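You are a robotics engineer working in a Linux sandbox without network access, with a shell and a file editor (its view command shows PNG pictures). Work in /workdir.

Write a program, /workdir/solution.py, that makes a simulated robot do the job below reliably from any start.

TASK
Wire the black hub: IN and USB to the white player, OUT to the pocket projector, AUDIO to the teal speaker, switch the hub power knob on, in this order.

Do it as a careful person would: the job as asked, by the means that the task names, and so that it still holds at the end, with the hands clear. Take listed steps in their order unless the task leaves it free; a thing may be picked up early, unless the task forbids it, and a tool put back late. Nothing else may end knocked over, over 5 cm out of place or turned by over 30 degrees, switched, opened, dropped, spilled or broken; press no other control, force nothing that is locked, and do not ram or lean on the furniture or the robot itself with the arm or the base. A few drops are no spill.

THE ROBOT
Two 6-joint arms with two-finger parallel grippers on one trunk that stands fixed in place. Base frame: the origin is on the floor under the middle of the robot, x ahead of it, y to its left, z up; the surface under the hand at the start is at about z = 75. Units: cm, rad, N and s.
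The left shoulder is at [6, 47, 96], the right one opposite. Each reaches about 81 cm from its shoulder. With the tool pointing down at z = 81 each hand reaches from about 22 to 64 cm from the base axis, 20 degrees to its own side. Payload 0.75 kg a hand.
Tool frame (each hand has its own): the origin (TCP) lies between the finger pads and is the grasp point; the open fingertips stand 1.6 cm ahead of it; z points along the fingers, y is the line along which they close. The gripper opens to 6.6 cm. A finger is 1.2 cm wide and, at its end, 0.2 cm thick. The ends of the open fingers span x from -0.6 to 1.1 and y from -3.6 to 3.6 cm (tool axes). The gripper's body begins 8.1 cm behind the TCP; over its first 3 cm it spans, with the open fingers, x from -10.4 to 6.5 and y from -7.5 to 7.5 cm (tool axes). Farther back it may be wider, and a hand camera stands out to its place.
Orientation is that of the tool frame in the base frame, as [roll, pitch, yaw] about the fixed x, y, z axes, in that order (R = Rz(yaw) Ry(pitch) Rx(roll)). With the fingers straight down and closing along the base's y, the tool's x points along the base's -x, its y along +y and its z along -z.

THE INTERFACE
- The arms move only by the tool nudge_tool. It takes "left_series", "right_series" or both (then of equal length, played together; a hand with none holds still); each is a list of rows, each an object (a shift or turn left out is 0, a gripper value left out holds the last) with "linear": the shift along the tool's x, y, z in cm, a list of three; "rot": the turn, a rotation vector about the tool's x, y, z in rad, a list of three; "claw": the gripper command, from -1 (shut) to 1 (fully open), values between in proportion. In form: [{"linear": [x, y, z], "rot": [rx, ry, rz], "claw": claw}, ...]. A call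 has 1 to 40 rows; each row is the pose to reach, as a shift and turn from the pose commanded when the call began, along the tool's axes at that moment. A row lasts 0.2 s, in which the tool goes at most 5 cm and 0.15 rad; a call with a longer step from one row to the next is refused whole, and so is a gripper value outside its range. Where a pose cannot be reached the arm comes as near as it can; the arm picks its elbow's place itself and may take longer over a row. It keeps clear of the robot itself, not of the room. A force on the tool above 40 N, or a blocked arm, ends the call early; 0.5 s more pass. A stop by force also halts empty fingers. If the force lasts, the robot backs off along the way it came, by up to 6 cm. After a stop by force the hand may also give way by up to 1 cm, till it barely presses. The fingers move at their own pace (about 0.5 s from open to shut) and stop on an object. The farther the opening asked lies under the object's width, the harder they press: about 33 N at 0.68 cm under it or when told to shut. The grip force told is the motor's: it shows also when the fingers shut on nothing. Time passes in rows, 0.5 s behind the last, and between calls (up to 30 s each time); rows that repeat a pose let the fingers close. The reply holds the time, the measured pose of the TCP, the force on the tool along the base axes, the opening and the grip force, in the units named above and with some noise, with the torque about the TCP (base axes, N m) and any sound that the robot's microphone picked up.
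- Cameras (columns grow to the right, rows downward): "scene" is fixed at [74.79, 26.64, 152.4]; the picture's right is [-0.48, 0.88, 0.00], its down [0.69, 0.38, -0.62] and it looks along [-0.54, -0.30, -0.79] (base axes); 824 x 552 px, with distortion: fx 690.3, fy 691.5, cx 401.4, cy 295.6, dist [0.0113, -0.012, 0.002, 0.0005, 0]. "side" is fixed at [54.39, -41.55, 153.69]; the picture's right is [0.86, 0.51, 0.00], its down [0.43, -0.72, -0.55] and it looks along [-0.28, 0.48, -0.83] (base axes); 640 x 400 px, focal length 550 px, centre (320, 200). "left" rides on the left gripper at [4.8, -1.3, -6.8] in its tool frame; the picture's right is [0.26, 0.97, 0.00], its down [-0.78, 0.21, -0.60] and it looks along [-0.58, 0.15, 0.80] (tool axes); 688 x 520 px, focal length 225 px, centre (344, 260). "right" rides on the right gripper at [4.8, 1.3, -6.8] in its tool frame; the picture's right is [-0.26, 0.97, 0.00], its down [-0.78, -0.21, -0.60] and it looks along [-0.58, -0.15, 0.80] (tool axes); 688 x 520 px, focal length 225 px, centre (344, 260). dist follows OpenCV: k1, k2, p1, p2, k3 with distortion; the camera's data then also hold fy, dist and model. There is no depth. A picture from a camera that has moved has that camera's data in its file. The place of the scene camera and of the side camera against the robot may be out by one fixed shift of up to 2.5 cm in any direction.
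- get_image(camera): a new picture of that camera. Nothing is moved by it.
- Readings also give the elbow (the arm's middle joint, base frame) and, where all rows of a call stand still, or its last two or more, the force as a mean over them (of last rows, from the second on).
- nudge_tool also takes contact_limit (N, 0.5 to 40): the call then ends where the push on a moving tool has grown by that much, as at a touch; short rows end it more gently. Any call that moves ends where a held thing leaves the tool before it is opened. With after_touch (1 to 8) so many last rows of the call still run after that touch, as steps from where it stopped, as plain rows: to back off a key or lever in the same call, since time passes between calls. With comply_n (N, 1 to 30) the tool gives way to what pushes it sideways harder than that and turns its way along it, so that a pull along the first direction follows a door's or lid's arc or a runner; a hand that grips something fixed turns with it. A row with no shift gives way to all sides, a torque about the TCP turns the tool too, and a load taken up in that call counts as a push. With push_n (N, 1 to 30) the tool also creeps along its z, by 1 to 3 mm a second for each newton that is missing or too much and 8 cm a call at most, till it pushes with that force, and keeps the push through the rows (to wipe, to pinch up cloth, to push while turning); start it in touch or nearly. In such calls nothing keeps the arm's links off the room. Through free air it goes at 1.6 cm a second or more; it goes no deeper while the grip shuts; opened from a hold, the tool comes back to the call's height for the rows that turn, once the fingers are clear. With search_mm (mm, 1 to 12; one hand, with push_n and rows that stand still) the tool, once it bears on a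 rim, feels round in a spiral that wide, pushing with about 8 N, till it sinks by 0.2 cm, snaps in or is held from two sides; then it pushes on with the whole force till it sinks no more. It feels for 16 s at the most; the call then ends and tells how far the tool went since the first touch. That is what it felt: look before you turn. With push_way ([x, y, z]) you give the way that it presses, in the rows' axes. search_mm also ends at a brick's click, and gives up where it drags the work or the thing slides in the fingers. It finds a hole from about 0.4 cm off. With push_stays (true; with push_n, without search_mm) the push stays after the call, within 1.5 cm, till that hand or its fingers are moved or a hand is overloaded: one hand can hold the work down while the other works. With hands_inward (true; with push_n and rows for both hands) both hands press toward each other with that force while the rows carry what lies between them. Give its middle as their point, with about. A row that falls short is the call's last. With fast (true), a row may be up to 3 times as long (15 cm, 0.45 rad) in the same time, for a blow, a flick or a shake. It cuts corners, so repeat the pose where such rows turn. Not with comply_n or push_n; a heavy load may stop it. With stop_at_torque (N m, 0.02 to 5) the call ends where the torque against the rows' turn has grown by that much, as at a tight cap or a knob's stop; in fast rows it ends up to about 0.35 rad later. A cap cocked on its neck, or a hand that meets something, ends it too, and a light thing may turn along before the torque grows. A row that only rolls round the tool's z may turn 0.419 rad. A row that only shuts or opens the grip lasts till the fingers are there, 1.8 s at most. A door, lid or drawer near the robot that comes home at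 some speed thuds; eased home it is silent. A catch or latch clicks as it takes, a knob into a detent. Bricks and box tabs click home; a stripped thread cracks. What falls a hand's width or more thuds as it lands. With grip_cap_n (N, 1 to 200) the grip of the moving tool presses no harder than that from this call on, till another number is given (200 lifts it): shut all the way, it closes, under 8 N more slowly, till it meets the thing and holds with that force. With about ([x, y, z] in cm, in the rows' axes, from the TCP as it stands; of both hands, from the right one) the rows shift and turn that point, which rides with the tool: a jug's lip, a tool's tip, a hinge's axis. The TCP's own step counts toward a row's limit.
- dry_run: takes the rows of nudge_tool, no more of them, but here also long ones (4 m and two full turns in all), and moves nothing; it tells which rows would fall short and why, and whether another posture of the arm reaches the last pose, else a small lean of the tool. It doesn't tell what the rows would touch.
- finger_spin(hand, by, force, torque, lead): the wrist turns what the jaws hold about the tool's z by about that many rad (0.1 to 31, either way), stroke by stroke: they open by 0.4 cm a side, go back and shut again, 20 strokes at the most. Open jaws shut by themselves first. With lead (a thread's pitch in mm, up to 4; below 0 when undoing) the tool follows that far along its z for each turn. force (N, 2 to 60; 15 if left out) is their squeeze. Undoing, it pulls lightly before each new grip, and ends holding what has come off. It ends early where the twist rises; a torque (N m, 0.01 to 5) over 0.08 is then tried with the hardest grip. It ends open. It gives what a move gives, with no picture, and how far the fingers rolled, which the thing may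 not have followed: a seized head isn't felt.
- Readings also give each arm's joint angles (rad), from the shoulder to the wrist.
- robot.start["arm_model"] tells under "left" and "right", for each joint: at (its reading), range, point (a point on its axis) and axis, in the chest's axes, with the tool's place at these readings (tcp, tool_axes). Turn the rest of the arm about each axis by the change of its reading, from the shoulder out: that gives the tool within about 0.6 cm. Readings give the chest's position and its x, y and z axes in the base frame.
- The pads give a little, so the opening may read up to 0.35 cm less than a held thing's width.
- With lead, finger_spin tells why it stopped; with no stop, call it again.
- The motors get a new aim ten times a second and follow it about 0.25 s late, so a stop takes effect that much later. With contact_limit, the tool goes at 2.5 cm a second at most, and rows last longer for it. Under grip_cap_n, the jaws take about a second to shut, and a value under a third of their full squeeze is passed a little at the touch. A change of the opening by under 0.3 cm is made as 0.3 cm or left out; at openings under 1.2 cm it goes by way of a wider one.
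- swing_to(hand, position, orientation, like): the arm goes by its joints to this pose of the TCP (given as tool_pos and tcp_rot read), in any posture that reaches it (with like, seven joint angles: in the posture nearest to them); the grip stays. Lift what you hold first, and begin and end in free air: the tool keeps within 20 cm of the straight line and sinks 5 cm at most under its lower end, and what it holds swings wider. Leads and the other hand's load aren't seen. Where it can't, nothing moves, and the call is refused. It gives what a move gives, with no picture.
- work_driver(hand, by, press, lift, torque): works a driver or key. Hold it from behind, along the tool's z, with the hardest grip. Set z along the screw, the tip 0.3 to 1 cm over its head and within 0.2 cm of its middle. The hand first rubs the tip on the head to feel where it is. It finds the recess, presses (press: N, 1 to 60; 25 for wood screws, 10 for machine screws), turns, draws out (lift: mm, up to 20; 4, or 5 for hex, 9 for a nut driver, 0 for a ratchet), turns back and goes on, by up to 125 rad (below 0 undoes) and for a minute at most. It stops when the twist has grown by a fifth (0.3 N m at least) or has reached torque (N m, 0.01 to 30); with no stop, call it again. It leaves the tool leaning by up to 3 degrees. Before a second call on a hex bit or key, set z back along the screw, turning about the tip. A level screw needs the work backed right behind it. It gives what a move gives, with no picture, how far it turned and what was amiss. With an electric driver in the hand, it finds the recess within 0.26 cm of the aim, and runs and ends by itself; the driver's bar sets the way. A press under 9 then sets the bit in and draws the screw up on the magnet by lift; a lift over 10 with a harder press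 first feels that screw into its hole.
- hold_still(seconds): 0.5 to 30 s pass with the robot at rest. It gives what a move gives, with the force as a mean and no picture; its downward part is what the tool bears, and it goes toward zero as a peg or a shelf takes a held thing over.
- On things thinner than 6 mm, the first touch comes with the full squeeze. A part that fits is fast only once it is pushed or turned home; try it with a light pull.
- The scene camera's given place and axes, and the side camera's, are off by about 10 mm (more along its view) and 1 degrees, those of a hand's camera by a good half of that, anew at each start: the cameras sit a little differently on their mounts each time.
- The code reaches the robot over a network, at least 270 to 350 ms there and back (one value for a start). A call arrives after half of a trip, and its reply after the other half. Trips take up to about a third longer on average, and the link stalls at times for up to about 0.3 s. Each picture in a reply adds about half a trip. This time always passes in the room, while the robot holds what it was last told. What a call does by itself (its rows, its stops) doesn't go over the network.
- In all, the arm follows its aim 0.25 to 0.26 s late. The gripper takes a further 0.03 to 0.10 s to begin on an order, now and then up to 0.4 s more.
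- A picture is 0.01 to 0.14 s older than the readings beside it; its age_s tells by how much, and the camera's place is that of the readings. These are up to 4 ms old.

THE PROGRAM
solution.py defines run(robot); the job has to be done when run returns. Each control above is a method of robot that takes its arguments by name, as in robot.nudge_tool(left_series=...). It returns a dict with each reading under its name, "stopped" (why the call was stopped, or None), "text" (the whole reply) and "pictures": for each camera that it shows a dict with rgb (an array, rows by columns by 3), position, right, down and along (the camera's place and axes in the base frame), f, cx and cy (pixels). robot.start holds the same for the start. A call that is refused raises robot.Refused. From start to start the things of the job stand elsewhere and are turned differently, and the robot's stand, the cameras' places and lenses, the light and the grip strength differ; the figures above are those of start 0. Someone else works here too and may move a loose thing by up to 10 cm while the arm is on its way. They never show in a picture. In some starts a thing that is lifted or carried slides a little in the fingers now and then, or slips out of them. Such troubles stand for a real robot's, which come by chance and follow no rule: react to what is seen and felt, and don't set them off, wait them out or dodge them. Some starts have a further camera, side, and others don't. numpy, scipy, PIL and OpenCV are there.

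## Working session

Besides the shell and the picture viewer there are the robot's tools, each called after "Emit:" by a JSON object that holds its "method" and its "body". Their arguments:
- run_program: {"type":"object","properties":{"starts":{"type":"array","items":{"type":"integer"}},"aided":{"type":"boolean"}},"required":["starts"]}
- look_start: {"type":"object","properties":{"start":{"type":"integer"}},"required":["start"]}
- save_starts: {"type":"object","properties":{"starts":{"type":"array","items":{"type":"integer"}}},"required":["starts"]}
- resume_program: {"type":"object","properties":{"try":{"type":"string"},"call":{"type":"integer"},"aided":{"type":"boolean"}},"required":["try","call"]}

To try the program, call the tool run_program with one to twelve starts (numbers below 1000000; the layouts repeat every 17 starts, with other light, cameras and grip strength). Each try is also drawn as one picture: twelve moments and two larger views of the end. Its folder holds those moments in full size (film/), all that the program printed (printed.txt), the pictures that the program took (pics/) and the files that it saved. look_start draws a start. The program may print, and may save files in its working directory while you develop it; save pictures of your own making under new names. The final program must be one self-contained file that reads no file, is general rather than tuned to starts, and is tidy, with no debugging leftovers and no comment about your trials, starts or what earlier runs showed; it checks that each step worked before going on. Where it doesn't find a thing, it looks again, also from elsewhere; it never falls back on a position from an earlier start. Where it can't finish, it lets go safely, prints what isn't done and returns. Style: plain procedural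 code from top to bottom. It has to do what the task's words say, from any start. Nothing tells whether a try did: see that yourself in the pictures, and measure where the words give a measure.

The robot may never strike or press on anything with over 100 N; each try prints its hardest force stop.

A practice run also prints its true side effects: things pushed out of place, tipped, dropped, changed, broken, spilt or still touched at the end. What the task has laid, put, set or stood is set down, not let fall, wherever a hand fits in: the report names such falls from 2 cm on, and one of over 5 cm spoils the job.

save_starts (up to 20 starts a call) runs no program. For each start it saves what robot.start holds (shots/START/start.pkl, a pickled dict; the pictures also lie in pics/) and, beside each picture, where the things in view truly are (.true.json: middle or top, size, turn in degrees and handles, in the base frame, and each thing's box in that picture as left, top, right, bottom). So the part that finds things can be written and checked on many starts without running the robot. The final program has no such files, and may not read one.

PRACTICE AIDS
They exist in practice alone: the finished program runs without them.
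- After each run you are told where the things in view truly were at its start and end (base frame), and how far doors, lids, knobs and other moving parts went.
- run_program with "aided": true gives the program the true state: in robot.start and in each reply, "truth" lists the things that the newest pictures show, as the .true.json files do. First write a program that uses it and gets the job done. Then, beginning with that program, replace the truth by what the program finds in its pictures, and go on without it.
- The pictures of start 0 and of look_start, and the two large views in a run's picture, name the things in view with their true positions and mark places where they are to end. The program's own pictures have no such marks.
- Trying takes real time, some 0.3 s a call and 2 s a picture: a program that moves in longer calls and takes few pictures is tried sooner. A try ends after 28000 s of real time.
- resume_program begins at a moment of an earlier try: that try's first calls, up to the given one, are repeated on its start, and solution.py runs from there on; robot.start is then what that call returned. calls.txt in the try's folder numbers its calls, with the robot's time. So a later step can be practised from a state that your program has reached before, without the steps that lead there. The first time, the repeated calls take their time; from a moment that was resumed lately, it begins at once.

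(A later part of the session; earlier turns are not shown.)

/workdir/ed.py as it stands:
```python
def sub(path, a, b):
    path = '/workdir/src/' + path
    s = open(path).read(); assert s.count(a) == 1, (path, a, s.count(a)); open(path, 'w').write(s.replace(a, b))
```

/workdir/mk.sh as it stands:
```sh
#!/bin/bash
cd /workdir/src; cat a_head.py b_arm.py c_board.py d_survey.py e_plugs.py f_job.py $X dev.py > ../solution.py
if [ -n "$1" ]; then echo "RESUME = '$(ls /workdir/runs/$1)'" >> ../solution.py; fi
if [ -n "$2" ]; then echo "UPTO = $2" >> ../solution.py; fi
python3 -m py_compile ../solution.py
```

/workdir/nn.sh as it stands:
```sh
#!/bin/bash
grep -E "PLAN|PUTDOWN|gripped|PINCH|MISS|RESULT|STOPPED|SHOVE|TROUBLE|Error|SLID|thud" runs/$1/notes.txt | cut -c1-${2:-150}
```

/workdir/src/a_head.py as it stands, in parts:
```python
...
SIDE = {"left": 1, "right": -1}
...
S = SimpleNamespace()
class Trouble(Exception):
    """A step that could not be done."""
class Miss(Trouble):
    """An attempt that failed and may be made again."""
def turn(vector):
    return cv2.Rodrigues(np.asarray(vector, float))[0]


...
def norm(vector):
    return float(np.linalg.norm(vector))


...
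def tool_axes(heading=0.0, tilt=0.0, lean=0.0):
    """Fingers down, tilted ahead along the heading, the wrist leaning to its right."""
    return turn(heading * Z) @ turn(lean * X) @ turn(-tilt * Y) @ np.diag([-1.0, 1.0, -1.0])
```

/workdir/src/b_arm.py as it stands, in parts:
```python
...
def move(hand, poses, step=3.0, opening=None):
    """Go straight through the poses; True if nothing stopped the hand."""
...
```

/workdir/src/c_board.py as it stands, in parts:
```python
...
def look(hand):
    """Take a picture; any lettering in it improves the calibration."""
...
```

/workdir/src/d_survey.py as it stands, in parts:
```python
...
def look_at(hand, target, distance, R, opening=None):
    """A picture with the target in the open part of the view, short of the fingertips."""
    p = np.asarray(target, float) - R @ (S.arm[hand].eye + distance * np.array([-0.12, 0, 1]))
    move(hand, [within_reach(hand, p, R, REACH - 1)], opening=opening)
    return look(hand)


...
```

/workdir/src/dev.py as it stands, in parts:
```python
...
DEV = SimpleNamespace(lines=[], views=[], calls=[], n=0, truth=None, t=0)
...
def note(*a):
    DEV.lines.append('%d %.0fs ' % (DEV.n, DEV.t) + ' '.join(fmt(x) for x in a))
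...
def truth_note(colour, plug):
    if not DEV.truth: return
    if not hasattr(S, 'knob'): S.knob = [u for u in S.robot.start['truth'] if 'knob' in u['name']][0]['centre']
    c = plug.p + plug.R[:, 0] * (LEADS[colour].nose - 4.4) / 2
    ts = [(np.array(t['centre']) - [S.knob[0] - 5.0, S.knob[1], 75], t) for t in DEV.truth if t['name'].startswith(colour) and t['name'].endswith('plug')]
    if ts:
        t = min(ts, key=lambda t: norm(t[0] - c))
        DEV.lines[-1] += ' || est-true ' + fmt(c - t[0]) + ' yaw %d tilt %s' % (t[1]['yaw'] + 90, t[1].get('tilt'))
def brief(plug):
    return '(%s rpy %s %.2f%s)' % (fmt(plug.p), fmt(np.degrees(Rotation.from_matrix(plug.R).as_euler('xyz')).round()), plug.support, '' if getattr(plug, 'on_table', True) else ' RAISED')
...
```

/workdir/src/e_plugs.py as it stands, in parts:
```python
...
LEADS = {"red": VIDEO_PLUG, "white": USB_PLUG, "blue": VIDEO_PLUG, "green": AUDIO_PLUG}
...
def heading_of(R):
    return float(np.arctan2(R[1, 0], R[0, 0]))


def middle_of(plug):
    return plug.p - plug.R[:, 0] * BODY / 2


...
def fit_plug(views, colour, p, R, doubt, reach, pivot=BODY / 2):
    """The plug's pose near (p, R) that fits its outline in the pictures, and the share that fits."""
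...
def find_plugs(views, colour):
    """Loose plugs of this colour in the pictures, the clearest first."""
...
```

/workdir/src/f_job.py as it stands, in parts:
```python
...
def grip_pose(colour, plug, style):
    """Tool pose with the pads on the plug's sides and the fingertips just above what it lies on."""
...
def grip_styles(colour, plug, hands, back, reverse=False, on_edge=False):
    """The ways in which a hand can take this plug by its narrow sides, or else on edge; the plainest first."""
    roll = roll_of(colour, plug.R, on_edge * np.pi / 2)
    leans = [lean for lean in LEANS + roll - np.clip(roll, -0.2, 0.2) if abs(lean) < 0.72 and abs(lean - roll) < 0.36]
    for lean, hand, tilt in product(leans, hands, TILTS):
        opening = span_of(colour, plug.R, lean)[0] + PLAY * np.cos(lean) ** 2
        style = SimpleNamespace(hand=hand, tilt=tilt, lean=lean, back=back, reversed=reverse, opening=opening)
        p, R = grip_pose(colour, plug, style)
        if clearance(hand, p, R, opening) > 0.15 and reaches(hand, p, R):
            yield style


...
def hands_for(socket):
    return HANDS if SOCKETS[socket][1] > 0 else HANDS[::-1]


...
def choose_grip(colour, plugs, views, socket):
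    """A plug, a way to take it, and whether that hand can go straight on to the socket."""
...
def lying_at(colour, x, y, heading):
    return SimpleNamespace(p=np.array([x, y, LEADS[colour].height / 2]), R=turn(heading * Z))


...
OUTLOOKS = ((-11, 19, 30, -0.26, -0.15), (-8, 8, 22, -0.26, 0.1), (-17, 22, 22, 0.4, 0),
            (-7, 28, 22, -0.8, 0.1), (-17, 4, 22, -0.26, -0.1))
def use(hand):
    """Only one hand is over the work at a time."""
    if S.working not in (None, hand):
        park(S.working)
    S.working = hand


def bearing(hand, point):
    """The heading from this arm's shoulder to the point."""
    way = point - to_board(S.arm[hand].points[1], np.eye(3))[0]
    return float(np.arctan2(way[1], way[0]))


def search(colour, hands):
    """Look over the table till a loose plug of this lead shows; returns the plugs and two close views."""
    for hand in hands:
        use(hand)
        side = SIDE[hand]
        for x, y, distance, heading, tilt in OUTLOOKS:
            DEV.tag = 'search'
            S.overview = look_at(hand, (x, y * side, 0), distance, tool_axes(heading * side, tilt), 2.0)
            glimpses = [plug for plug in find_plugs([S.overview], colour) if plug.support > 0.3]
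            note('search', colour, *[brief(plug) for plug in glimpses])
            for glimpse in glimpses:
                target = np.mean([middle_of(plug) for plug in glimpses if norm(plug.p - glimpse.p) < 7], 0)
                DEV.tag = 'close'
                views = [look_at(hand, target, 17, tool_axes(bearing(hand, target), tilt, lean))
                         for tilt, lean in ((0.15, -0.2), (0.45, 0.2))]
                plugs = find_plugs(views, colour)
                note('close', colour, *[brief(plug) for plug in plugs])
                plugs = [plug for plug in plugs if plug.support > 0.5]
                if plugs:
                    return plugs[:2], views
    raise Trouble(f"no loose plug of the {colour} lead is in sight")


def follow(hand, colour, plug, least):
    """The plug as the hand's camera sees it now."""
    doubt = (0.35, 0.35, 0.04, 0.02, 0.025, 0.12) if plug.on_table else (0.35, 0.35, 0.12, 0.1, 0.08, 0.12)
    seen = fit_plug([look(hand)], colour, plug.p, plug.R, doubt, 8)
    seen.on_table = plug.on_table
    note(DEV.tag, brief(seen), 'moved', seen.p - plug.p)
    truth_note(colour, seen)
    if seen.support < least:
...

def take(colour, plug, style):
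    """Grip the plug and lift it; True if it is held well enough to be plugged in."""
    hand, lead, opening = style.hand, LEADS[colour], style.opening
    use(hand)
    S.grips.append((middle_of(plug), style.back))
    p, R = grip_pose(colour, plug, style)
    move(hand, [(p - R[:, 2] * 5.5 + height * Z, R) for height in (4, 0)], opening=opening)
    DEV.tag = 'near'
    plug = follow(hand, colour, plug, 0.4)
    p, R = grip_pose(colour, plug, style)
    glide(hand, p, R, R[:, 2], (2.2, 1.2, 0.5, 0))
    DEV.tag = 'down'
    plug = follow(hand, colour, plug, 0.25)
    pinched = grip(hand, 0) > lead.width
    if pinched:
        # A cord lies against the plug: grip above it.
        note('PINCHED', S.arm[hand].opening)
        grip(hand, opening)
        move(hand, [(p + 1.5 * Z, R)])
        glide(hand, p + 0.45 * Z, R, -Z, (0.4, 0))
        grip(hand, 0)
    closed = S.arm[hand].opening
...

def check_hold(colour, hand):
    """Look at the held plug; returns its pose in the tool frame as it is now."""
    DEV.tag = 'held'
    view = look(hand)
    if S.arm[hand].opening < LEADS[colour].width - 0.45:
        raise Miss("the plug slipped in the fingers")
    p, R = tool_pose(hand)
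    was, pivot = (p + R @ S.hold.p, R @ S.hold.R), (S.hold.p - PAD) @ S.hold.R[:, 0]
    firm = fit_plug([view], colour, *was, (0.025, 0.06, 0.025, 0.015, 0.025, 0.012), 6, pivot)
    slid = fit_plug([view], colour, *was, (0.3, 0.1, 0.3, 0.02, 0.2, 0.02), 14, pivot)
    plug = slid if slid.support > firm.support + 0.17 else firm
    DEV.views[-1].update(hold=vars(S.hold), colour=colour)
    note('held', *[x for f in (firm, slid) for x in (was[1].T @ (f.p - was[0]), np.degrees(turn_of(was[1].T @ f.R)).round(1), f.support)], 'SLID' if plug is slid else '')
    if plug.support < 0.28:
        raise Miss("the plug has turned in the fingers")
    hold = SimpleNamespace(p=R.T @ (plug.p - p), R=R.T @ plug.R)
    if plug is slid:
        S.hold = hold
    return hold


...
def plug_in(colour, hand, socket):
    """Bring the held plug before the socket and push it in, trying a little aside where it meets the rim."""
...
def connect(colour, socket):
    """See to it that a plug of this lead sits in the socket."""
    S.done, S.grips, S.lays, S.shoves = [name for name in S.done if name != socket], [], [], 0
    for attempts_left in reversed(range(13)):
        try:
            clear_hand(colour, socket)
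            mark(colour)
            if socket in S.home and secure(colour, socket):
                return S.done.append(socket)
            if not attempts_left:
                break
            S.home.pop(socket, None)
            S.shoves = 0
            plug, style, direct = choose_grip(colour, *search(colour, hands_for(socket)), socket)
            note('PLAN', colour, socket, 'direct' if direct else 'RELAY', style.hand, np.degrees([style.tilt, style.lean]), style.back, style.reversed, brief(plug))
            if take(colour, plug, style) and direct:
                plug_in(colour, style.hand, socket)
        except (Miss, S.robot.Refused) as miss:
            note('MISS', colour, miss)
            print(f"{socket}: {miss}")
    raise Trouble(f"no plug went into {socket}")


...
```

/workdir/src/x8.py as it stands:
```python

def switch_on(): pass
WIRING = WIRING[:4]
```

```bash
cd /workdir; cat > /tmp/e1.py <<'EOF'
import sys; sys.path.insert(0,'/workdir')
from ed import sub
f='f_job.py'
sub(f,'''np.clip(roll, -0.2, 0.2) if abs(lean)''','''np.clip(roll, -0.3, 0.3) if abs(lean)''')
sub(f,'''def search(colour, hands):
    """Look over the table till a loose plug of this lead shows; returns the plugs and two close views."""
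    for hand in hands:
        use(hand)
        side = SIDE[hand]
        for x, y, distance, heading, tilt in OUTLOOKS:
            DEV.tag = 'search'
            S.overview = look_at(hand, (x, y * side, 0), distance, tool_axes(heading * side, tilt), 2.0)
            glimpses = [plug for plug in find_plugs([S.overview], colour) if plug.support > 0.3]
            note('search', colour, *[brief(plug) for plug in glimpses])
            for glimpse in glimpses:
                target = np.mean([middle_of(plug) for plug in glimpses if norm(plug.p - glimpse.p) < 7], 0)
                DEV.tag = 'close'
                views = [look_at(hand, target, 17, tool_axes(bearing(hand, target), tilt, lean))
                         for tilt, lean in ((0.15, -0.2), (0.45, 0.2))]
                plugs = find_plugs(views, colour)
                note('close', colour, *[brief(plug) for plug in plugs])
                plugs = [plug for plug in plugs if plug.support > 0.5]
                if plugs:
                    return plugs[:2], views
    raise Trouble(f"no loose plug of the {colour} lead is in sight")


def follow(hand, colour, plug, least):
    """The plug as the hand's camera sees it now."""
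    doubt = (0.35, 0.35, 0.04, 0.02, 0.025, 0.12) if plug.on_table else (0.35, 0.35, 0.12, 0.1, 0.08, 0.12)
    seen = fit_plug([look(hand)], colour, plug.p, plug.R, doubt, 8)
    seen.on_table = plug.on_table
    note(DEV.tag, brief(seen), 'moved', seen.p - plug.p)
''','''def close_look(hand, colour, target):
    """Two close views of this place and the plugs that they show clearly; none where the arm cannot look."""
    DEV.tag = 'close'
    try:
        views = [look_at(hand, target, 17, tool_axes(bearing(hand, target), tilt, lean))
                 for tilt, lean in ((0.15, -0.2), (0.45, 0.2))]
    except Miss:
        return [], []
    plugs = find_plugs(views, colour)
    note('close', colour, *[brief(plug) for plug in plugs])
    return [plug for plug in plugs if plug.support > 0.5][:2], views


def search(colour, hands):
    """Look over the table till a loose plug of this lead shows; returns the plugs and two close views."""
    for hand, (x, y, distance, heading, tilt) in product(hands, OUTLOOKS):
        use(hand)
        DEV.tag = 'search'
        S.overview = look_at(hand, (x, y * SIDE[hand], 0), distance, tool_axes(heading * SIDE[hand], tilt), 2.0)
        glimpses = [plug for plug in find_plugs([S.overview], colour) if plug.support > 0.3]
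        note('search', colour, *[brief(plug) for plug in glimpses])
        for glimpse in glimpses:
            target = np.mean([middle_of(plug) for plug in glimpses if norm(plug.p - glimpse.p) < 7], 0)
            plugs, views = close_look(hand, colour, target)
            if plugs:
                return plugs, views
    raise Trouble(f"no loose plug of the {colour} lead is in sight")


def follow(hand, colour, plug, least):
    """The plug as the hand's camera sees it now; one that seemed raised from afar may prove to lie flat."""
    view = look(hand)
    flat = plug if plug.on_table else lying_at(colour, *plug.p[:2], heading_of(plug.R))
    seen = fit_plug([view], colour, flat.p, flat.R, (0.35, 0.35, 0.04, 0.02, 0.025, 0.12), 8)
    seen.on_table = True
    if not plug.on_table:
        raised = fit_plug([view], colour, plug.p, plug.R, (0.35, 0.35, 0.12, 0.1, 0.08, 0.12), 8)
        raised.on_table = False
        note('flat or raised', seen.support, raised.support)
        seen = seen if seen.support > max(raised.support - 0.03, 0.6) else raised
    note(DEV.tag, brief(seen), 'moved', seen.p - plug.p)
''')
sub(f,'''def take(colour, plug, style):
    """Grip the plug and lift it; True if it is held well enough to be plugged in."""
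    hand, lead, opening = style.hand, LEADS[colour], style.opening
    use(hand)
    S.grips.append((middle_of(plug), style.back))
    p, R = grip_pose(colour, plug, style)
    move(hand, [(p - R[:, 2] * 5.5 + height * Z, R) for height in (4, 0)], opening=opening)
    DEV.tag = 'near'
    plug = follow(hand, colour, plug, 0.4)
    p, R = grip_pose(colour, plug, style)
''','''def hover(colour, plug, style):
    """Bring the open fingers near the plug; returns the plug as it is seen from there."""
    use(style.hand)
    p, R = grip_pose(colour, plug, style)
    move(style.hand, [(p - R[:, 2] * 5.5 + height * Z, R) for height in (4, 0)], opening=style.opening)
    DEV.tag = 'near'
    return follow(style.hand, colour, plug, 0.4)


def take(colour, plug, style):
    """Grip the plug and lift it; True if it is held well enough to be plugged in."""
    hand, lead, opening = style.hand, LEADS[colour], style.opening
    p, R = grip_pose(colour, plug, style)
''')
sub(f,'''def check_hold(colour, hand):''','''def fetch(colour, socket):
    """Find a loose plug of the lead and pick it up; True if the hand can go straight on to the socket."""
    plugs, views = search(colour, hands_for(socket))
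    while True:
        plug, style, direct = choose_grip(colour, plugs, views, socket)
        note('PLAN', colour, socket, 'direct' if direct else 'RELAY', style.hand, np.degrees([style.tilt, style.lean]), style.back, style.reversed, brief(plug))
        S.grips.append((middle_of(plug), style.back))
        plugs = [hover(colour, plug, style)]
        if plugs[0].on_table == plug.on_table:
            return take(colour, plugs[0], style) and direct
        S.grips.pop()


def check_hold(colour, hand):''')
sub(f,'''            plug, style, direct = choose_grip(colour, *search(colour, hands_for(socket)), socket)
            note('PLAN', colour, socket, 'direct' if direct else 'RELAY', style.hand, np.degrees([style.tilt, style.lean]), style.back, style.reversed, brief(plug))
            if take(colour, plug, style) and direct:
                plug_in(colour, style.hand, socket)
''','''            if fetch(colour, socket):
                plug_in(colour, S.working, socket)
''')
EOF
python3 /tmp/e1.py; ./mk.sh; python3 t29.py 2>&1 | tail -60
```

```text
017_start221 126 white z 0.63 rp -0 0 0.92 near raised 0.81 flat 0.73 | close flat 0.92 true z [0.5] 
017_start221 253 blue z 1.43 rp 7 -13 0.89 near raised 1.00 flat 1.00 | close flat 0.74 true z [0.6] FLAT
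017_start221 340 green z 0.81 rp -3 -1 0.96 near raised 1.00 flat 1.00 | close flat 0.96 true z [0.6] FLAT
017_start224 189 white z 0.71 rp 0 1 0.99 near raised 0.79 flat 0.77 | close flat 0.98 true z [0.6] FLAT
017_start225 40 red z 0.47 rp -6 1 0.94 near raised 1.00 flat 1.00 | close flat 0.87 true z [0.6] FLAT
017_start225 279 blue z 0.74 rp 0 -1 0.92 near raised 1.00 flat 1.00 | close flat 0.91 true z [0.6] FLAT
017_start226 82 red z 0.87 rp 0 -0 0.98 near raised 0.43 flat 0.42 | close flat 0.72 true z [0.6] FLAT
017_start226 166 white z 0.76 rp 0 -0 0.93 near raised 0.79 flat 0.72 | close flat 0.93 true z [0.5] 
017_start226 265 blue z 0.70 rp -1 0 0.85 near raised 0.91 flat 0.91 | close flat 0.85 true z [0.6] FLAT
017_start226 308 green z 1.16 rp -6 -10 0.94 near raised 1.00 flat 1.00 | close flat 0.93 true z [0.6] FLAT
017_start229 83 red z 0.65 rp -1 -0 0.97 near raised 0.99 flat 0.99 | close flat 0.93 true z [0.6] FLAT
017_start229 251 blue z 1.00 rp 89 -0 0.93 near raised 1.00 flat 0.35 | close flat 0.34 true z [1.] 
017_start230 256 blue z 1.17 rp 2 -12 0.94 near raised 1.00 flat 1.00 | close flat 0.91 true z [0.6] FLAT
017_start231 44 red z 0.68 rp -7 -1 0.91 near raised 1.00 flat 0.99 | close flat 0.89 true z [0.6] FLAT
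017_start231 173 white z 0.71 rp 0 0 0.93 near raised 0.73 flat 0.66 | close flat 0.93 true z [0.5] 
017_start231 258 blue z 0.65 rp -3 1 0.92 near raised 1.00 flat 1.00 | close flat 0.92 true z [0.6] FLAT
017_start233 40 red z 0.59 rp -7 -0 0.88 near raised 0.99 flat 0.99 | close flat 0.87 true z [0.6] FLAT
017_start235 182 white z 0.80 rp 0 0 0.96 near raised 0.73 flat 0.68 | close flat 0.76 true z [0.5] 
017_start235 263 blue z 1.00 rp -19 -1 0.91 near raised 1.00 flat 0.74 | close flat 0.66 true z [0.9] 
019_start238 251 blue z 1.45 rp 6 -13 0.84 near raised 1.00 flat 1.00 | close flat 0.57 true z [0.6] FLAT
019_start240 167 white z 0.74 rp 0 0 0.97 near raised 0.82 flat 0.90 | close flat 0.97 true z [0.5] FLAT
019_start241 166 white z 1.05 rp 35 1 0.82 near raised 0.62 flat 0.68 | close flat 0.81 true z [0.5] FLAT
019_start242 288 blue z 0.77 rp 0 -3 0.92 near raised 1.00 flat 1.00 | close flat 0.92 true z [0.6] FLAT
019_start243 82 red z 1.14 rp -89 1 0.92 near raised 0.88 flat 0.31 | close flat 0.37 true z [1.] 
019_start243 105 red z 0.65 rp 0 13 1.00 near raised 1.00 flat 0.74 | close flat 0.76 true z [0.9] 
019_start243 303 blue z 0.61 rp -1 -1 0.93 near raised 1.00 flat 1.00 | close flat 0.93 true z [0.6] FLAT
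019_start243 390 green z 0.35 rp -8 2 0.88 near raised 1.00 flat 1.00 | close flat 0.84 true z [0.6] FLAT
019_start245 252 blue z 1.29 rp 5 -14 0.93 near raised 0.97 flat 1.00 | close flat 0.91 true z [0.6] FLAT
019_start245 339 green z 1.42 rp 3 -11 0.97 near raised 0.77 flat 1.00 | close flat 0.93 true z [0.6] FLAT
019_start246 82 red z 0.70 rp -2 -0 0.94 near raised 1.00 flat 1.00 | close flat 0.93 true z [0.6] FLAT
019_start246 124 white z 0.98 rp 35 1 0.85 near raised 0.76 flat 0.86 | close flat 0.70 true z [0.5] FLAT
019_start246 251 blue z 0.68 rp 1 -2 0.91 near raised 1.00 flat 1.00 | close flat 0.91 true z [0.6] FLAT
019_start247 128 white z 1.01 rp 90 1 0.92 near raised 0.93 flat 0.46 | close flat 0.21 true z [0.9] 
019_start247 151 white z 1.00 rp -89 -2 0.97 near raised 0.91 flat 0.45 | close flat 0.55 true z [0.9] 
019_start247 174 white z 0.88 rp -90 0 0.94 near raised 0.85 flat 0.33 | close flat 0.59 true z [0.8] 
019_start247 197 white z 0.84 rp -89 -1 0.96 near raised 0.94 flat 0.47 | close flat 0.22 true z [0.8] 
019_start249 137 white z 0.52 rp 2 -0 0.87 near raised 0.76 flat 0.76 | close flat 0.84 true z [0.5] FLAT
019_start249 179 white z 0.46 rp -0 -0 0.89 near raised 0.80 flat 0.80 | close flat 0.88 true z [0.5] FLAT
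019_start252 192 white z 0.84 rp -57 -0 0.89 near raised 0.72 flat 0.78 | close flat 0.54 true z [0.5] FLAT
019_start253 165 white z 0.92 rp -89 -0 0.97 near raised 0.76 flat 0.30 | close flat 0.22 true z [0.8] 
019_start253 188 white z 1.04 rp -88 0 0.95 near raised 0.85 flat 0.26 | close flat 0.24 true z [0.8] 
019_start253 211 white z 0.93 rp -88 1 0.97 near raised 0.94 flat 0.42 | close flat 0.61 true z [0.8] 
019_start253 234 white z 1.02 rp -93 -0 0.98 near raised 0.87 flat 0.31 | close flat 0.22 true z [0.9] 
019_start254 123 white z 0.60 rp -1 0 0.93 near raised 0.78 flat 0.89 | close flat 0.93 true z [0.5] FLAT
019_start254 337 green z 1.31 rp -10 -10 0.95 near raised 1.00 flat 1.00 | close flat 0.94 true z [0.6] FLAT
024_start247 128 white z 0.90 rp -90 1 0.91 near raised 0.84 flat 0.25 | close flat 0.51 true z [] 
024_start247 151 white z 0.91 rp -29 -0 0.94 near raised 0.95 flat 0.81 | close flat 0.82 true z [] 
024_start247 193 white z 0.63 rp -1 0 0.92 near raised 0.80 flat 0.81 | close flat 0.92 true z [] FLAT
025_start253 234 white z 0.94 rp -89 -1 0.99 near raised 0.92 flat 0.44 | close flat 0.62 true z [] 
025_start253 257 white z 0.95 rp -94 -0 0.99 near raised 0.85 flat 0.34 | close flat 0.27 true z [] 
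025_start253 280 white z 1.02 rp 62 -0 0.97 near raised 0.99 flat 0.63 | close flat 0.34 true z [] 
025_start253 303 white z 1.01 rp 64 2 0.97 near raised 0.98 flat 0.65 | close flat 0.31 true z [] 
026_start253 165 white z 0.88 rp -89 -0 0.96 near raised 0.78 flat 0.35 | close flat 0.22 true z [] 
026_start253 188 white z 0.99 rp 36 1 0.88 near raised 0.78 flat 0.98 | close flat 0.83 true z [] FLAT
026_start253 205 white z 0.99 rp 36 1 0.88 near raised 0.75 flat 0.98 | close flat 0.82 true z [] FLAT
026_start253 222 white z 0.95 rp 36 1 0.89 near raised 0.75 flat 0.98 | close flat 0.75 true z [] FLAT
027_start247 262 white z 1.00 rp 96 38 1.00 near raised 1.00 flat 0.51 | close flat 0.19 true z [] 
027_start247 285 white z 0.87 rp 102 23 1.00 near raised 1.00 flat 0.41 | close flat 0.29 true z [] 
027_start247 308 white z 0.90 rp 89 24 1.00 near raised 1.00 flat 0.43 | close flat 0.17 true z [] 
027_start247 331 white z 0.90 rp 91 18 0.96 near raised 1.00 flat 0.64 | close flat 0.18 true z [] 
```

```bash
cd /workdir; cat > /tmp/e2.py <<'EOF'
import sys; sys.path.insert(0,'/workdir')
from ed import sub
f='f_job.py'
sub(f,'''def follow(hand, colour, plug, least):
    """The plug as the hand's camera sees it now; one that seemed raised from afar may prove to lie flat."""
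    view = look(hand)
    flat = plug if plug.on_table else lying_at(colour, *plug.p[:2], heading_of(plug.R))
    seen = fit_plug([view], colour, flat.p, flat.R, (0.35, 0.35, 0.04, 0.02, 0.025, 0.12), 8)
    seen.on_table = True
    if not plug.on_table:
        raised = fit_plug([view], colour, plug.p, plug.R, (0.35, 0.35, 0.12, 0.1, 0.08, 0.12), 8)
        raised.on_table = False
        note('flat or raised', seen.support, raised.support)
        seen = seen if seen.support > max(raised.support - 0.03, 0.6) else raised
    note(DEV.tag, brief(seen), 'moved', seen.p - plug.p)
    truth_note(colour, seen)
    if seen.support < least:
        raise Miss("the plug is not where it was")
    return seen
''','''def follow(view, colour, plug):
    """The plug as this picture shows it."""
    doubt = (0.35, 0.35, 0.04, 0.02, 0.025, 0.12) if plug.on_table else (0.35, 0.35, 0.12, 0.1, 0.08, 0.12)
    seen = fit_plug([view], colour, plug.p, plug.R, doubt, 8)
    seen.on_table = plug.on_table
    note(DEV.tag, brief(seen), 'moved', seen.p - plug.p)
    truth_note(colour, seen)
    return seen
''')
sub(f,'''    """Bring the open fingers near the plug; returns the plug as it is seen from there."""
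''','''    """Bring the open fingers near the plug and look again; one that seemed raised may prove to lie flat."""
''')
sub(f,'''    return follow(style.hand, colour, plug, 0.4)
''','''    view = look(style.hand)
    seen = follow(view, colour, plug)
    if not plug.on_table:
        flat = follow(view, colour, lying_at(colour, *plug.p[:2], heading_of(plug.R)))
        seen = flat if flat.support > max(seen.support - 0.03, 0.6) else seen
    if seen.support < 0.4:
        raise Miss("the plug is not where it was")
    return seen
''')
sub(f,'''    plug = follow(hand, colour, plug, 0.25)
''','''    plug = follow(look(hand), colour, plug)
    if plug.support < 0.25:
        raise Miss("the plug is not between the fingers")
''')
sub(f,'''LEADS[colour].height / 2]), R=turn(heading * Z))''','''LEADS[colour].height / 2]), R=turn(heading * Z), on_table=True)''')
EOF
python3 /tmp/e2.py; X=x8.py ./mk.sh 019_start253/mark_white_159.pkl; python3 - <<'EOF'
import re
s=open('/workdir/src/f_job.py').read()
i=s.index('def hover'); j=s.index('def check_hold'); print(s[i:j])
EOF
```

```text
def hover(colour, plug, style):
    """Bring the open fingers near the plug and look again; one that seemed raised may prove to lie flat."""
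    use(style.hand)
    p, R = grip_pose(colour, plug, style)
    move(style.hand, [(p - R[:, 2] * 5.5 + height * Z, R) for height in (4, 0)], opening=style.opening)
    DEV.tag = 'near'
    view = look(style.hand)
    seen = follow(view, colour, plug)
    if not plug.on_table:
        flat = follow(view, colour, lying_at(colour, *plug.p[:2], heading_of(plug.R)))
        seen = flat if flat.support > max(seen.support - 0.03, 0.6) else seen
    if seen.support < 0.4:
        raise Miss("the plug is not where it was")
    return seen


def take(colour, plug, style):
    """Grip the plug and lift it; True if it is held well enough to be plugged in."""
    hand, lead, opening = style.hand, LEADS[colour], style.opening
    p, R = grip_pose(colour, plug, style)
    glide(hand, p, R, R[:, 2], (2.2, 1.2, 0.5, 0))
    DEV.tag = 'down'
    plug = follow(look(hand), colour, plug)
    if plug.support < 0.25:
        raise Miss("the plug is not between the fingers")
    pinched = grip(hand, 0) > lead.width
    if pinched:
        # A cord lies against the plug: grip above it.
        note('PINCHED', S.arm[hand].opening)
        grip(hand, opening)
        move(hand, [(p + 1.5 * Z, R)])
        glide(hand, p + 0.45 * Z, R, -Z, (0.4, 0))
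        grip(hand, 0)
    closed = S.arm[hand].opening
    on_edge = lead.flat and closed < lead.height + 0.1
    if not lead.height - 0.35 < closed < lead.width + 0.3:
        raise Miss(f"the fingers closed to {closed:.2f} cm")
    DEV.tag = 'gripped'
    view = look(hand)
    p, R = tool_pose(hand)
    doubt = (0.3, 0.15, 0.1, 0.015, 0.08, 0.015)
    if plug.on_table and not on_edge:
        plug.p[2], plug.R = lead.height / 2, turn(heading_of(plug.R) * Z)
        doubt = (0.3, 0.15, 0.006, 0.015, 0.006, 0.015)
    hold = hold_of(plug, p, R, on_edge)
    plug = fit_plug([view], colour, p + R @ hold.p, R @ hold.R, doubt, 6)
    note('gripped', closed, 'prior', hold.p, 'fit', R.T @ (plug.p - p), np.degrees(turn_of(hold.R.T @ R.T @ plug.R)), plug.support)
    truth_note(colour, plug)
    S.taken, S.hold = plug, SimpleNamespace(p=R.T @ (plug.p - p), R=R.T @ plug.R)
    DEV.views[-1].update(hold=vars(S.hold), colour=colour)
    lift(hand, plug)
    return not (pinched or on_edge)


def fetch(colour, socket):
    """Find a loose plug of the lead and pick it up; True if the hand can go straight on to the socket."""
    plugs, views = search(colour, hands_for(socket))
    while True:
        plug, style, direct = choose_grip(colour, plugs, views, socket)
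        note('PLAN', colour, socket, 'direct' if direct else 'RELAY', style.hand, np.degrees([style.tilt, style.lean]), style.back, style.reversed, brief(plug))
        S.grips.append((middle_of(plug), style.back))
        plugs = [hover(colour, plug, style)]
        if plugs[0].on_table == plug.on_table:
            return take(colour, plugs[0], style) and direct
        S.grips.pop()
```

Emit:
{"method": "resume_program", "body": {"try": "019_start253", "call": 159, "aided": true}}

```text
start 253: the program ran to its end; ended at 384 s after 75 calls; force stops 0; side effects: none; picture: runs/028_start253/film.png
truly, at the start (base frame, cm): red video lead middle [46.9, 6.8, 75.7]; red video plug middle [47.4, 20.4, 75.6], turned 5.0 degrees; red video plug middle [41.4, 18.1, 75.6], turned 10.0 degrees; white power lead middle [45.3, 26.7, 75.3]; white power plug middle [44.0, 39.6, 75.5], turned 15.0 degrees; white power plug middle [40.0, 38.5, 75.5], turned 15.0 degrees; blue video lead middle [47.4, -5.1, 75.3]; blue video plug middle [47.5, -18.0, 75.6], turned 165.0 degrees; blue video plug middle [43.1, -17.5, 75.6], turned 172.0 degrees; green audio lead middle [34.5, -11.2, 75.3]; green audio plug middle [39.0, -23.7, 75.6], turned -169.0 degrees; green audio plug middle [34.9, -24.4, 75.6], turned -169.0 degrees; hub power knob middle [57.0, 9.0, 82.0], turned to 0.0 degrees (shut 0.0, open 90.0); video lead plug middle [67.0, -2.0, 75.5], turned 0.0 degrees
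truly, at the end (base frame, cm): red video lead middle [39.2, 17.9, 77.6]; red video plug middle [50.0, 25.3, 79.6], turned -90.0 degrees; red video plug middle [50.0, 11.6, 79.6], turned -91.0 degrees; white power lead middle [43.7, 19.7, 77.5]; white power plug middle [50.0, 30.7, 79.6], turned -90.0 degrees; white power plug middle [50.0, 16.6, 79.6], turned -91.0 degrees; blue video lead middle [47.4, -5.1, 75.3]; blue video plug middle [47.5, -18.0, 75.6], turned 165.0 degrees; blue video plug middle [43.1, -17.5, 75.6], turned 172.0 degrees; green audio lead middle [34.5, -11.2, 75.3]; green audio plug middle [39.0, -23.7, 75.6], turned -169.0 degrees; green audio plug middle [34.9, -24.4, 75.6], turned -169.0 degrees; hub power knob middle [57.0, 9.0, 82.0], turned to 0.0 degrees (shut 0.0, open 90.0); purple swab tube middle [37.5, 62.5, 78.7], turned -90.0 degrees; blue spray bottle middle [34.5, 68.0, 79.1], turned -90.0 degrees; green lens brush middle [37.5, 73.2, 79.4], turned -90.0 degrees
truly, parts that move: hub power knob turns from 0 (shut) to 90 (open) degrees: 0 at the start, 0 to 0 on the way, 0 at the end; focus ring turns from 0 (shut) to 120 (open) degrees: 20 at the start, 20 to 20 on the way, 20 at the end
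cpu 9
```

```bash
cd /workdir; ./nn.sh 028_start253 190; X=x8.py ./mk.sh 019_start253/mark_white_228.pkl; ls runs/019_start253/mark_white*; ls runs/019_start247/mark_white*
```

```text
165 266s PLAN white player USB RELAY left [25 0] 1.50 False ([-9.05 29.73 0.86] rpy [-89 -0 87] 0.96 RAISED)
174 282s gripped 0.98 prior [-1.28 0 1.48] fit [-1.17 0.08 1.37] [0.51 -0.54 0.21] 0.52 || est-true [0.21 -0.08 0.14] yaw 5 tilt 90
176 287s PUTDOWN [-10.97 28.38 2.65] [109.94 -48.75]
188 311s PLAN white player USB direct left [25 19.11] 2.00 False ([-12.01 28.73 1.03] rpy [36 0 108] 0.85 RAISED)
190 320s PLAN white player USB direct left [25 0] 2.00 False ([-12.09 28.82 0.55] rpy [0 0 108] 0.95)
199 330s gripped 1.58 prior [-0.93 0 2.02] fit [-0.96 0.12 2.03] [-0.18 -0.09 -0.01] 0.81 || est-true [0.13 0.06 -0.05] yaw 108 tilt 90
219 360s RESULT player USB snap 18 [0.74 0.68 0.55 0.39 0.16 0 -0.01]
runs/019_start253/mark_white_117.pkl
runs/019_start253/mark_white_156.pkl
runs/019_start253/mark_white_159.pkl
runs/019_start247/mark_white_122.pkl
runs/019_start247/mark_white_253.pkl
runs/019_start247/mark_white_256.pkl
runs/019_start247/mark_white_311.pklls: cannot access '/workdir/runs/019_start253/mark_white_228.pkl': No such file or directory
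```

Emit:
{"method": "resume_program", "body": {"try": "019_start253", "call": 228, "aided": true}}

```text
start 253: the program crashed; ended at 386 s after 0 calls; force stops 0; side effects: none; picture: runs/029_start253/film.png
truly, at the start (base frame, cm): red video lead middle [46.9, 6.8, 75.7]; red video plug middle [47.4, 20.4, 75.6], turned 5.0 degrees; red video plug middle [41.4, 18.1, 75.6], turned 10.0 degrees; white power lead middle [45.3, 26.7, 75.3]; white power plug middle [44.0, 39.6, 75.5], turned 15.0 degrees; white power plug middle [40.0, 38.5, 75.5], turned 15.0 degrees; blue video lead middle [47.4, -5.1, 75.3]; blue video plug middle [47.5, -18.0, 75.6], turned 165.0 degrees; blue video plug middle [43.1, -17.5, 75.6], turned 172.0 degrees; green audio lead middle [34.5, -11.2, 75.3]; green audio plug middle [39.0, -23.7, 75.6], turned -169.0 degrees; green audio plug middle [34.9, -24.4, 75.6], turned -169.0 degrees; hub power knob middle [57.0, 9.0, 82.0], turned to 0.0 degrees (shut 0.0, open 90.0); video lead plug middle [67.0, -2.0, 75.5], turned 0.0 degrees
truly, at the end (base frame, cm): red video lead middle [39.0, 17.9, 77.4]; red video plug middle [50.0, 25.3, 79.6], turned -89.0 degrees; red video plug middle [50.0, 11.6, 79.6], turned -91.0 degrees; white power lead middle [40.5, 25.1, 77.4]; white power plug middle [36.1, 40.4, 75.9], turned 152.0 degrees; white power plug middle [50.0, 16.5, 79.6], turned -91.0 degrees; blue video lead middle [47.4, -5.1, 75.3]; blue video plug middle [47.5, -18.0, 75.6], turned 165.0 degrees; blue video plug middle [43.1, -17.5, 75.6], turned 172.0 degrees; green audio lead middle [34.5, -11.2, 75.3]; green audio plug middle [39.0, -23.7, 75.6], turned -169.0 degrees; green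 audio plug middle [34.9, -24.4, 75.6], turned -169.0 degrees; hub power knob middle [57.0, 9.0, 82.0], turned to 0.0 degrees (shut 0.0, open 90.0); purple swab tube middle [37.5, 62.5, 78.7], turned -90.0 degrees; cross-head screwdriver middle [77.5, 26.5, 76.1], turned 85.0 degrees; blue spray bottle middle [34.5, 68.0, 79.1], turned -90.0 degrees
truly, parts that move: hub power knob turns from 0 (shut) to 90 (open) degrees: 0 at the start, 0 to 0 on the way, 0 at the end
Traceback (most recent call last):
  File "solution.py", line 1512, in run
    try: _run(Spy(robot))
         ~~~~^^^^^^^^^^^^
  File "solution.py", line 1451, in run
    begin(robot)
    ~~~~~^^^^^^^
  File "solution.py", line 1434, in begin
    S.arm = {hand: load_arm(robot.start, hand) for hand in HANDS}
                   ~~~~~~~~^^^^^^^^^^^^^^^^^^^
  File "solution.py", line 95, in load_arm
    picture = start["pictures"][hand]
              ~~~~~~~~~~~~~~~~~^^^^^^
KeyError: 'left'

Traceback (most recent call last):
  File "solution.py", line 1518, in run
    arm={h: vars(a) for h, a in S.arm.items()}, fit=S.fit), open('dev.pkl', 'wb'))
                                ^^^^^
AttributeError: 'types.SimpleNamespace' object has no attribute 'arm'
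```

```bash
cd /workdir; X=x8.py ./mk.sh 019_start253/mark_white_159.pkl 228; tail -3 solution.py
```

```text
RESUME = UPTO = None
RESUME = '/workdir/runs/019_start253/mark_white_159.pkl'
UPTO = 228
```

Emit:
{"method": "resume_program", "body": {"try": "019_start253", "call": 228, "aided": true}}

```text
start 253: the program ran to its end; ended at 731 s after 208 calls; force stops 1, the hardest at 40 N; side effects: none; picture: runs/030_start253/film.png
truly, at the start (base frame, cm): red video lead middle [46.9, 6.8, 75.7]; red video plug middle [47.4, 20.4, 75.6], turned 5.0 degrees; red video plug middle [41.4, 18.1, 75.6], turned 10.0 degrees; white power lead middle [45.3, 26.7, 75.3]; white power plug middle [44.0, 39.6, 75.5], turned 15.0 degrees; white power plug middle [40.0, 38.5, 75.5], turned 15.0 degrees; blue video lead middle [47.4, -5.1, 75.3]; blue video plug middle [47.5, -18.0, 75.6], turned 165.0 degrees; blue video plug middle [43.1, -17.5, 75.6], turned 172.0 degrees; green audio lead middle [34.5, -11.2, 75.3]; green audio plug middle [39.0, -23.7, 75.6], turned -169.0 degrees; green audio plug middle [34.9, -24.4, 75.6], turned -169.0 degrees; hub power knob middle [57.0, 9.0, 82.0], turned to 0.0 degrees (shut 0.0, open 90.0); video lead plug middle [67.0, -2.0, 75.5], turned 0.0 degrees
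truly, at the end (base frame, cm): red video lead middle [38.9, 18.0, 77.3]; red video plug middle [50.0, 25.3, 79.6], turned -89.0 degrees; red video plug middle [50.0, 11.6, 79.6], turned -91.0 degrees; white power lead middle [42.3, 23.8, 79.9]; white power plug middle [50.0, 30.7, 79.7], turned 89.0 degrees; white power plug middle [50.0, 16.6, 79.6], turned -91.0 degrees; blue video lead middle [47.4, -5.1, 75.3]; blue video plug middle [47.5, -18.0, 75.6], turned 165.0 degrees; blue video plug middle [43.1, -17.5, 75.6], turned 172.0 degrees; green audio lead middle [34.5, -11.2, 75.3]; green audio plug middle [39.0, -23.7, 75.6], turned -169.0 degrees; green audio plug middle [34.9, -24.4, 75.6], turned -169.0 degrees; hub power knob middle [57.0, 9.0, 82.0], turned to 0.0 degrees (shut 0.0, open 90.0); purple swab tube middle [37.5, 62.5, 78.7], turned -90.0 degrees; blue spray bottle middle [34.5, 68.0, 79.1], turned -90.0 degrees; green lens brush middle [37.5, 73.2, 79.4], turned -90.0 degrees
truly, parts that move: hub power knob turns from 0 (shut) to 90 (open) degrees: 0 at the start, 0 to 0 on the way, 0 at the end; focus ring turns from 0 (shut) to 120 (open) degrees: 20 at the start, 20 to 20 on the way, 20 at the end
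player USB: the plug slipped in the fingers
cpu 23
```

```bash
cd /workdir; ./nn.sh 030_start253 190; grep -n "TEXT" runs/030_start253/notes.txt | tail -20 | cut -c1-220; tail -8 runs/030_start253/notes.txt | cut -c1-200
```

```text
234 396s PLAN white player USB RELAY left [25 0] 1.50 False ([-14.91 33.02 1.01] rpy [-89 -0 62] 0.99 RAISED)
243 412s gripped 0.98 prior [-1.2 0 1.51] fit [-1.19 0.11 1.5] [-0.11 -0.13 -0.12] 0.62 || est-true [0.18 0.02 0.01] yaw 254 tilt 90
245 417s PUTDOWN [-15.06 31.16 2.65] [62.15 -48.75]
257 439s PLAN white player USB RELAY left [25 0] 2.00 False ([-15.52 32.97 1] rpy [-94 0 67] 0.99 RAISED)
266 455s gripped 0.99 prior [-1.49 0 1.82] fit [-1.47 0.13 1.83] [-0.09 0.43 -0.15] 0.60 || est-true [0.13 -0.02 0.01] yaw 138 tilt 89
268 460s PUTDOWN [-14.59 30.56 2.66] [-1.29 48.75]
280 485s PLAN white player USB RELAY left [25 -11.67] 1.15 False ([-12.87 30.18 0.97] rpy [61 1 37] 0.97 RAISED)
289 500s gripped 0.99 prior [-0.62 0 1.66] fit [-0.66 0.14 1.59] [0.83 0.38 0.28] 0.74 || est-true [0.14 -0.07 0.1] yaw 213 tilt 89
291 505s PUTDOWN [-10.23 28.63 2.66] [36.25 -48.75]
303 527s PLAN white player USB RELAY left [25 -4.71] 1.50 False ([-10.09 30.28 1] rpy [68 5 32] 0.98 RAISED)
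312 542s gripped 0.99 prior [-1.13 0 1.59] fit [-1.01 0.14 1.58] [0.73 0.68 -0.01] 0.75 || est-true [0.08 -0.01 0.07] yaw 210 tilt 90
314 547s PUTDOWN [-11.05 28.57 2.66] [-33.54 48.75]
326 570s PLAN white player USB direct left [25 34.02] 2.00 False ([-10.37 27.72 0.94] rpy [51 -3 13] 0.91 RAISED)
335 584s gripped 1.64 prior [-1.33 0 2.36] fit [-1.26 0.16 2.48] [0.23 2.95 -0.05] 0.63 || est-true [0.35 -0.07 0.03] yaw 193 tilt 90
352 609s RESULT player USB NO 9 [0.81 0.78 0.77 0.76]
366 627s RESULT player USB NO 9 [0.85 0.82 0.78 0.77]
384 652s STOPPED stopped in row 3 (left hand): the held thing left the tool; the commanded pose is now the measured one
384 652s RESULT player USB NO 21 [0.8 0.72 0.7 0.64 0.62 0.61 -0.15 -2.82]
387 656s MISS white the plug slipped in the fingers
395 667s SHOVE player USB 0.41 {'hand': 'left', 'tilt': np.float64(0.4363323129985824), 'lean': np.float64(0.0), 'back': 4.4, 'reversed': False, 'opening': np.float64(2.5)}
408 690s STOPPED stopped in row 5 (left hand): the force on the tool passed its limit at 40 N (the readings are from after the stop); the commanded pose is now the measured one
408 690s RESULT player USB NO 33 [0.35 0.35 0.34 0.18 0.16 -0.04 -0.05 -0.07]
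412 695s SHOVE player USB 0.17 {'hand': 'left', 'tilt': np.float64(0.4363323129985824), 'lean': np.float64(0.0), 'back': 4.4, 'reversed': False, 'opening': np.float64(2.5)}
421 709s RESULT player USB snap 18 [0.18 0.16 -0 -0.02]
232:413 698s TEXT stops so far: 1, the hardest at 40 N
234:414 699s TEXT stops so far: 1, the hardest at 40 N
236:415 701s TEXT stops so far: 1, the hardest at 40 N
238:416 702s TEXT stops so far: 1, the hardest at 40 N
240:417 703s TEXT stops so far: 1, the hardest at 40 N
242:418 704s TEXT stops so far: 1, the hardest at 40 N
243:419 706s TEXT stops so far: 1, the hardest at 40 N
245:420 707s TEXT heard: snap
246:420 707s TEXT stops so far: 1, the hardest at 40 N
248:421 709s TEXT stops so far: 1, the hardest at 40 N
251:422 710s TEXT stops so far: 1, the hardest at 40 N
252:423 711s TEXT stops so far: 1, the hardest at 40 N
253:424 713s TEXT stops so far: 1, the hardest at 40 N
255:425 714s TEXT stops so far: 1, the hardest at 40 N
257:426 716s TEXT stops so far: 1, the hardest at 40 N
262:428 719s TEXT stops so far: 1, the hardest at 40 N
267:430 722s TEXT stops so far: 1, the hardest at 40 N
272:432 724s TEXT stops so far: 1, the hardest at 40 N
277:434 727s TEXT stops so far: 1, the hardest at 40 N
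282:436 731s TEXT stops so far: 1, the hardest at 40 N
433 724s gap hub USB [0.02 0 -0.02] [0.48 0.39 -1.29] 1.00 || est-true [0.27 -0.06 -0] yaw -1 tilt 90
433 724s MARK white
434 727s TEXT stops so far: 1, the hardest at 40 N
435 727s register 6 16
435 727s off [0.02 -0.02 -0] [-0.05 -0.02 0.01]
435 727s gap player USB [-0.04 0.03 -0.07] [0.17 2.34 -0.61] 1.00 || est-true [0.21 0.05 -0.1] yaw 179 tilt 88
435 727s MARK knob
436 731s TEXT stops so far: 1, the hardest at 40 N
```

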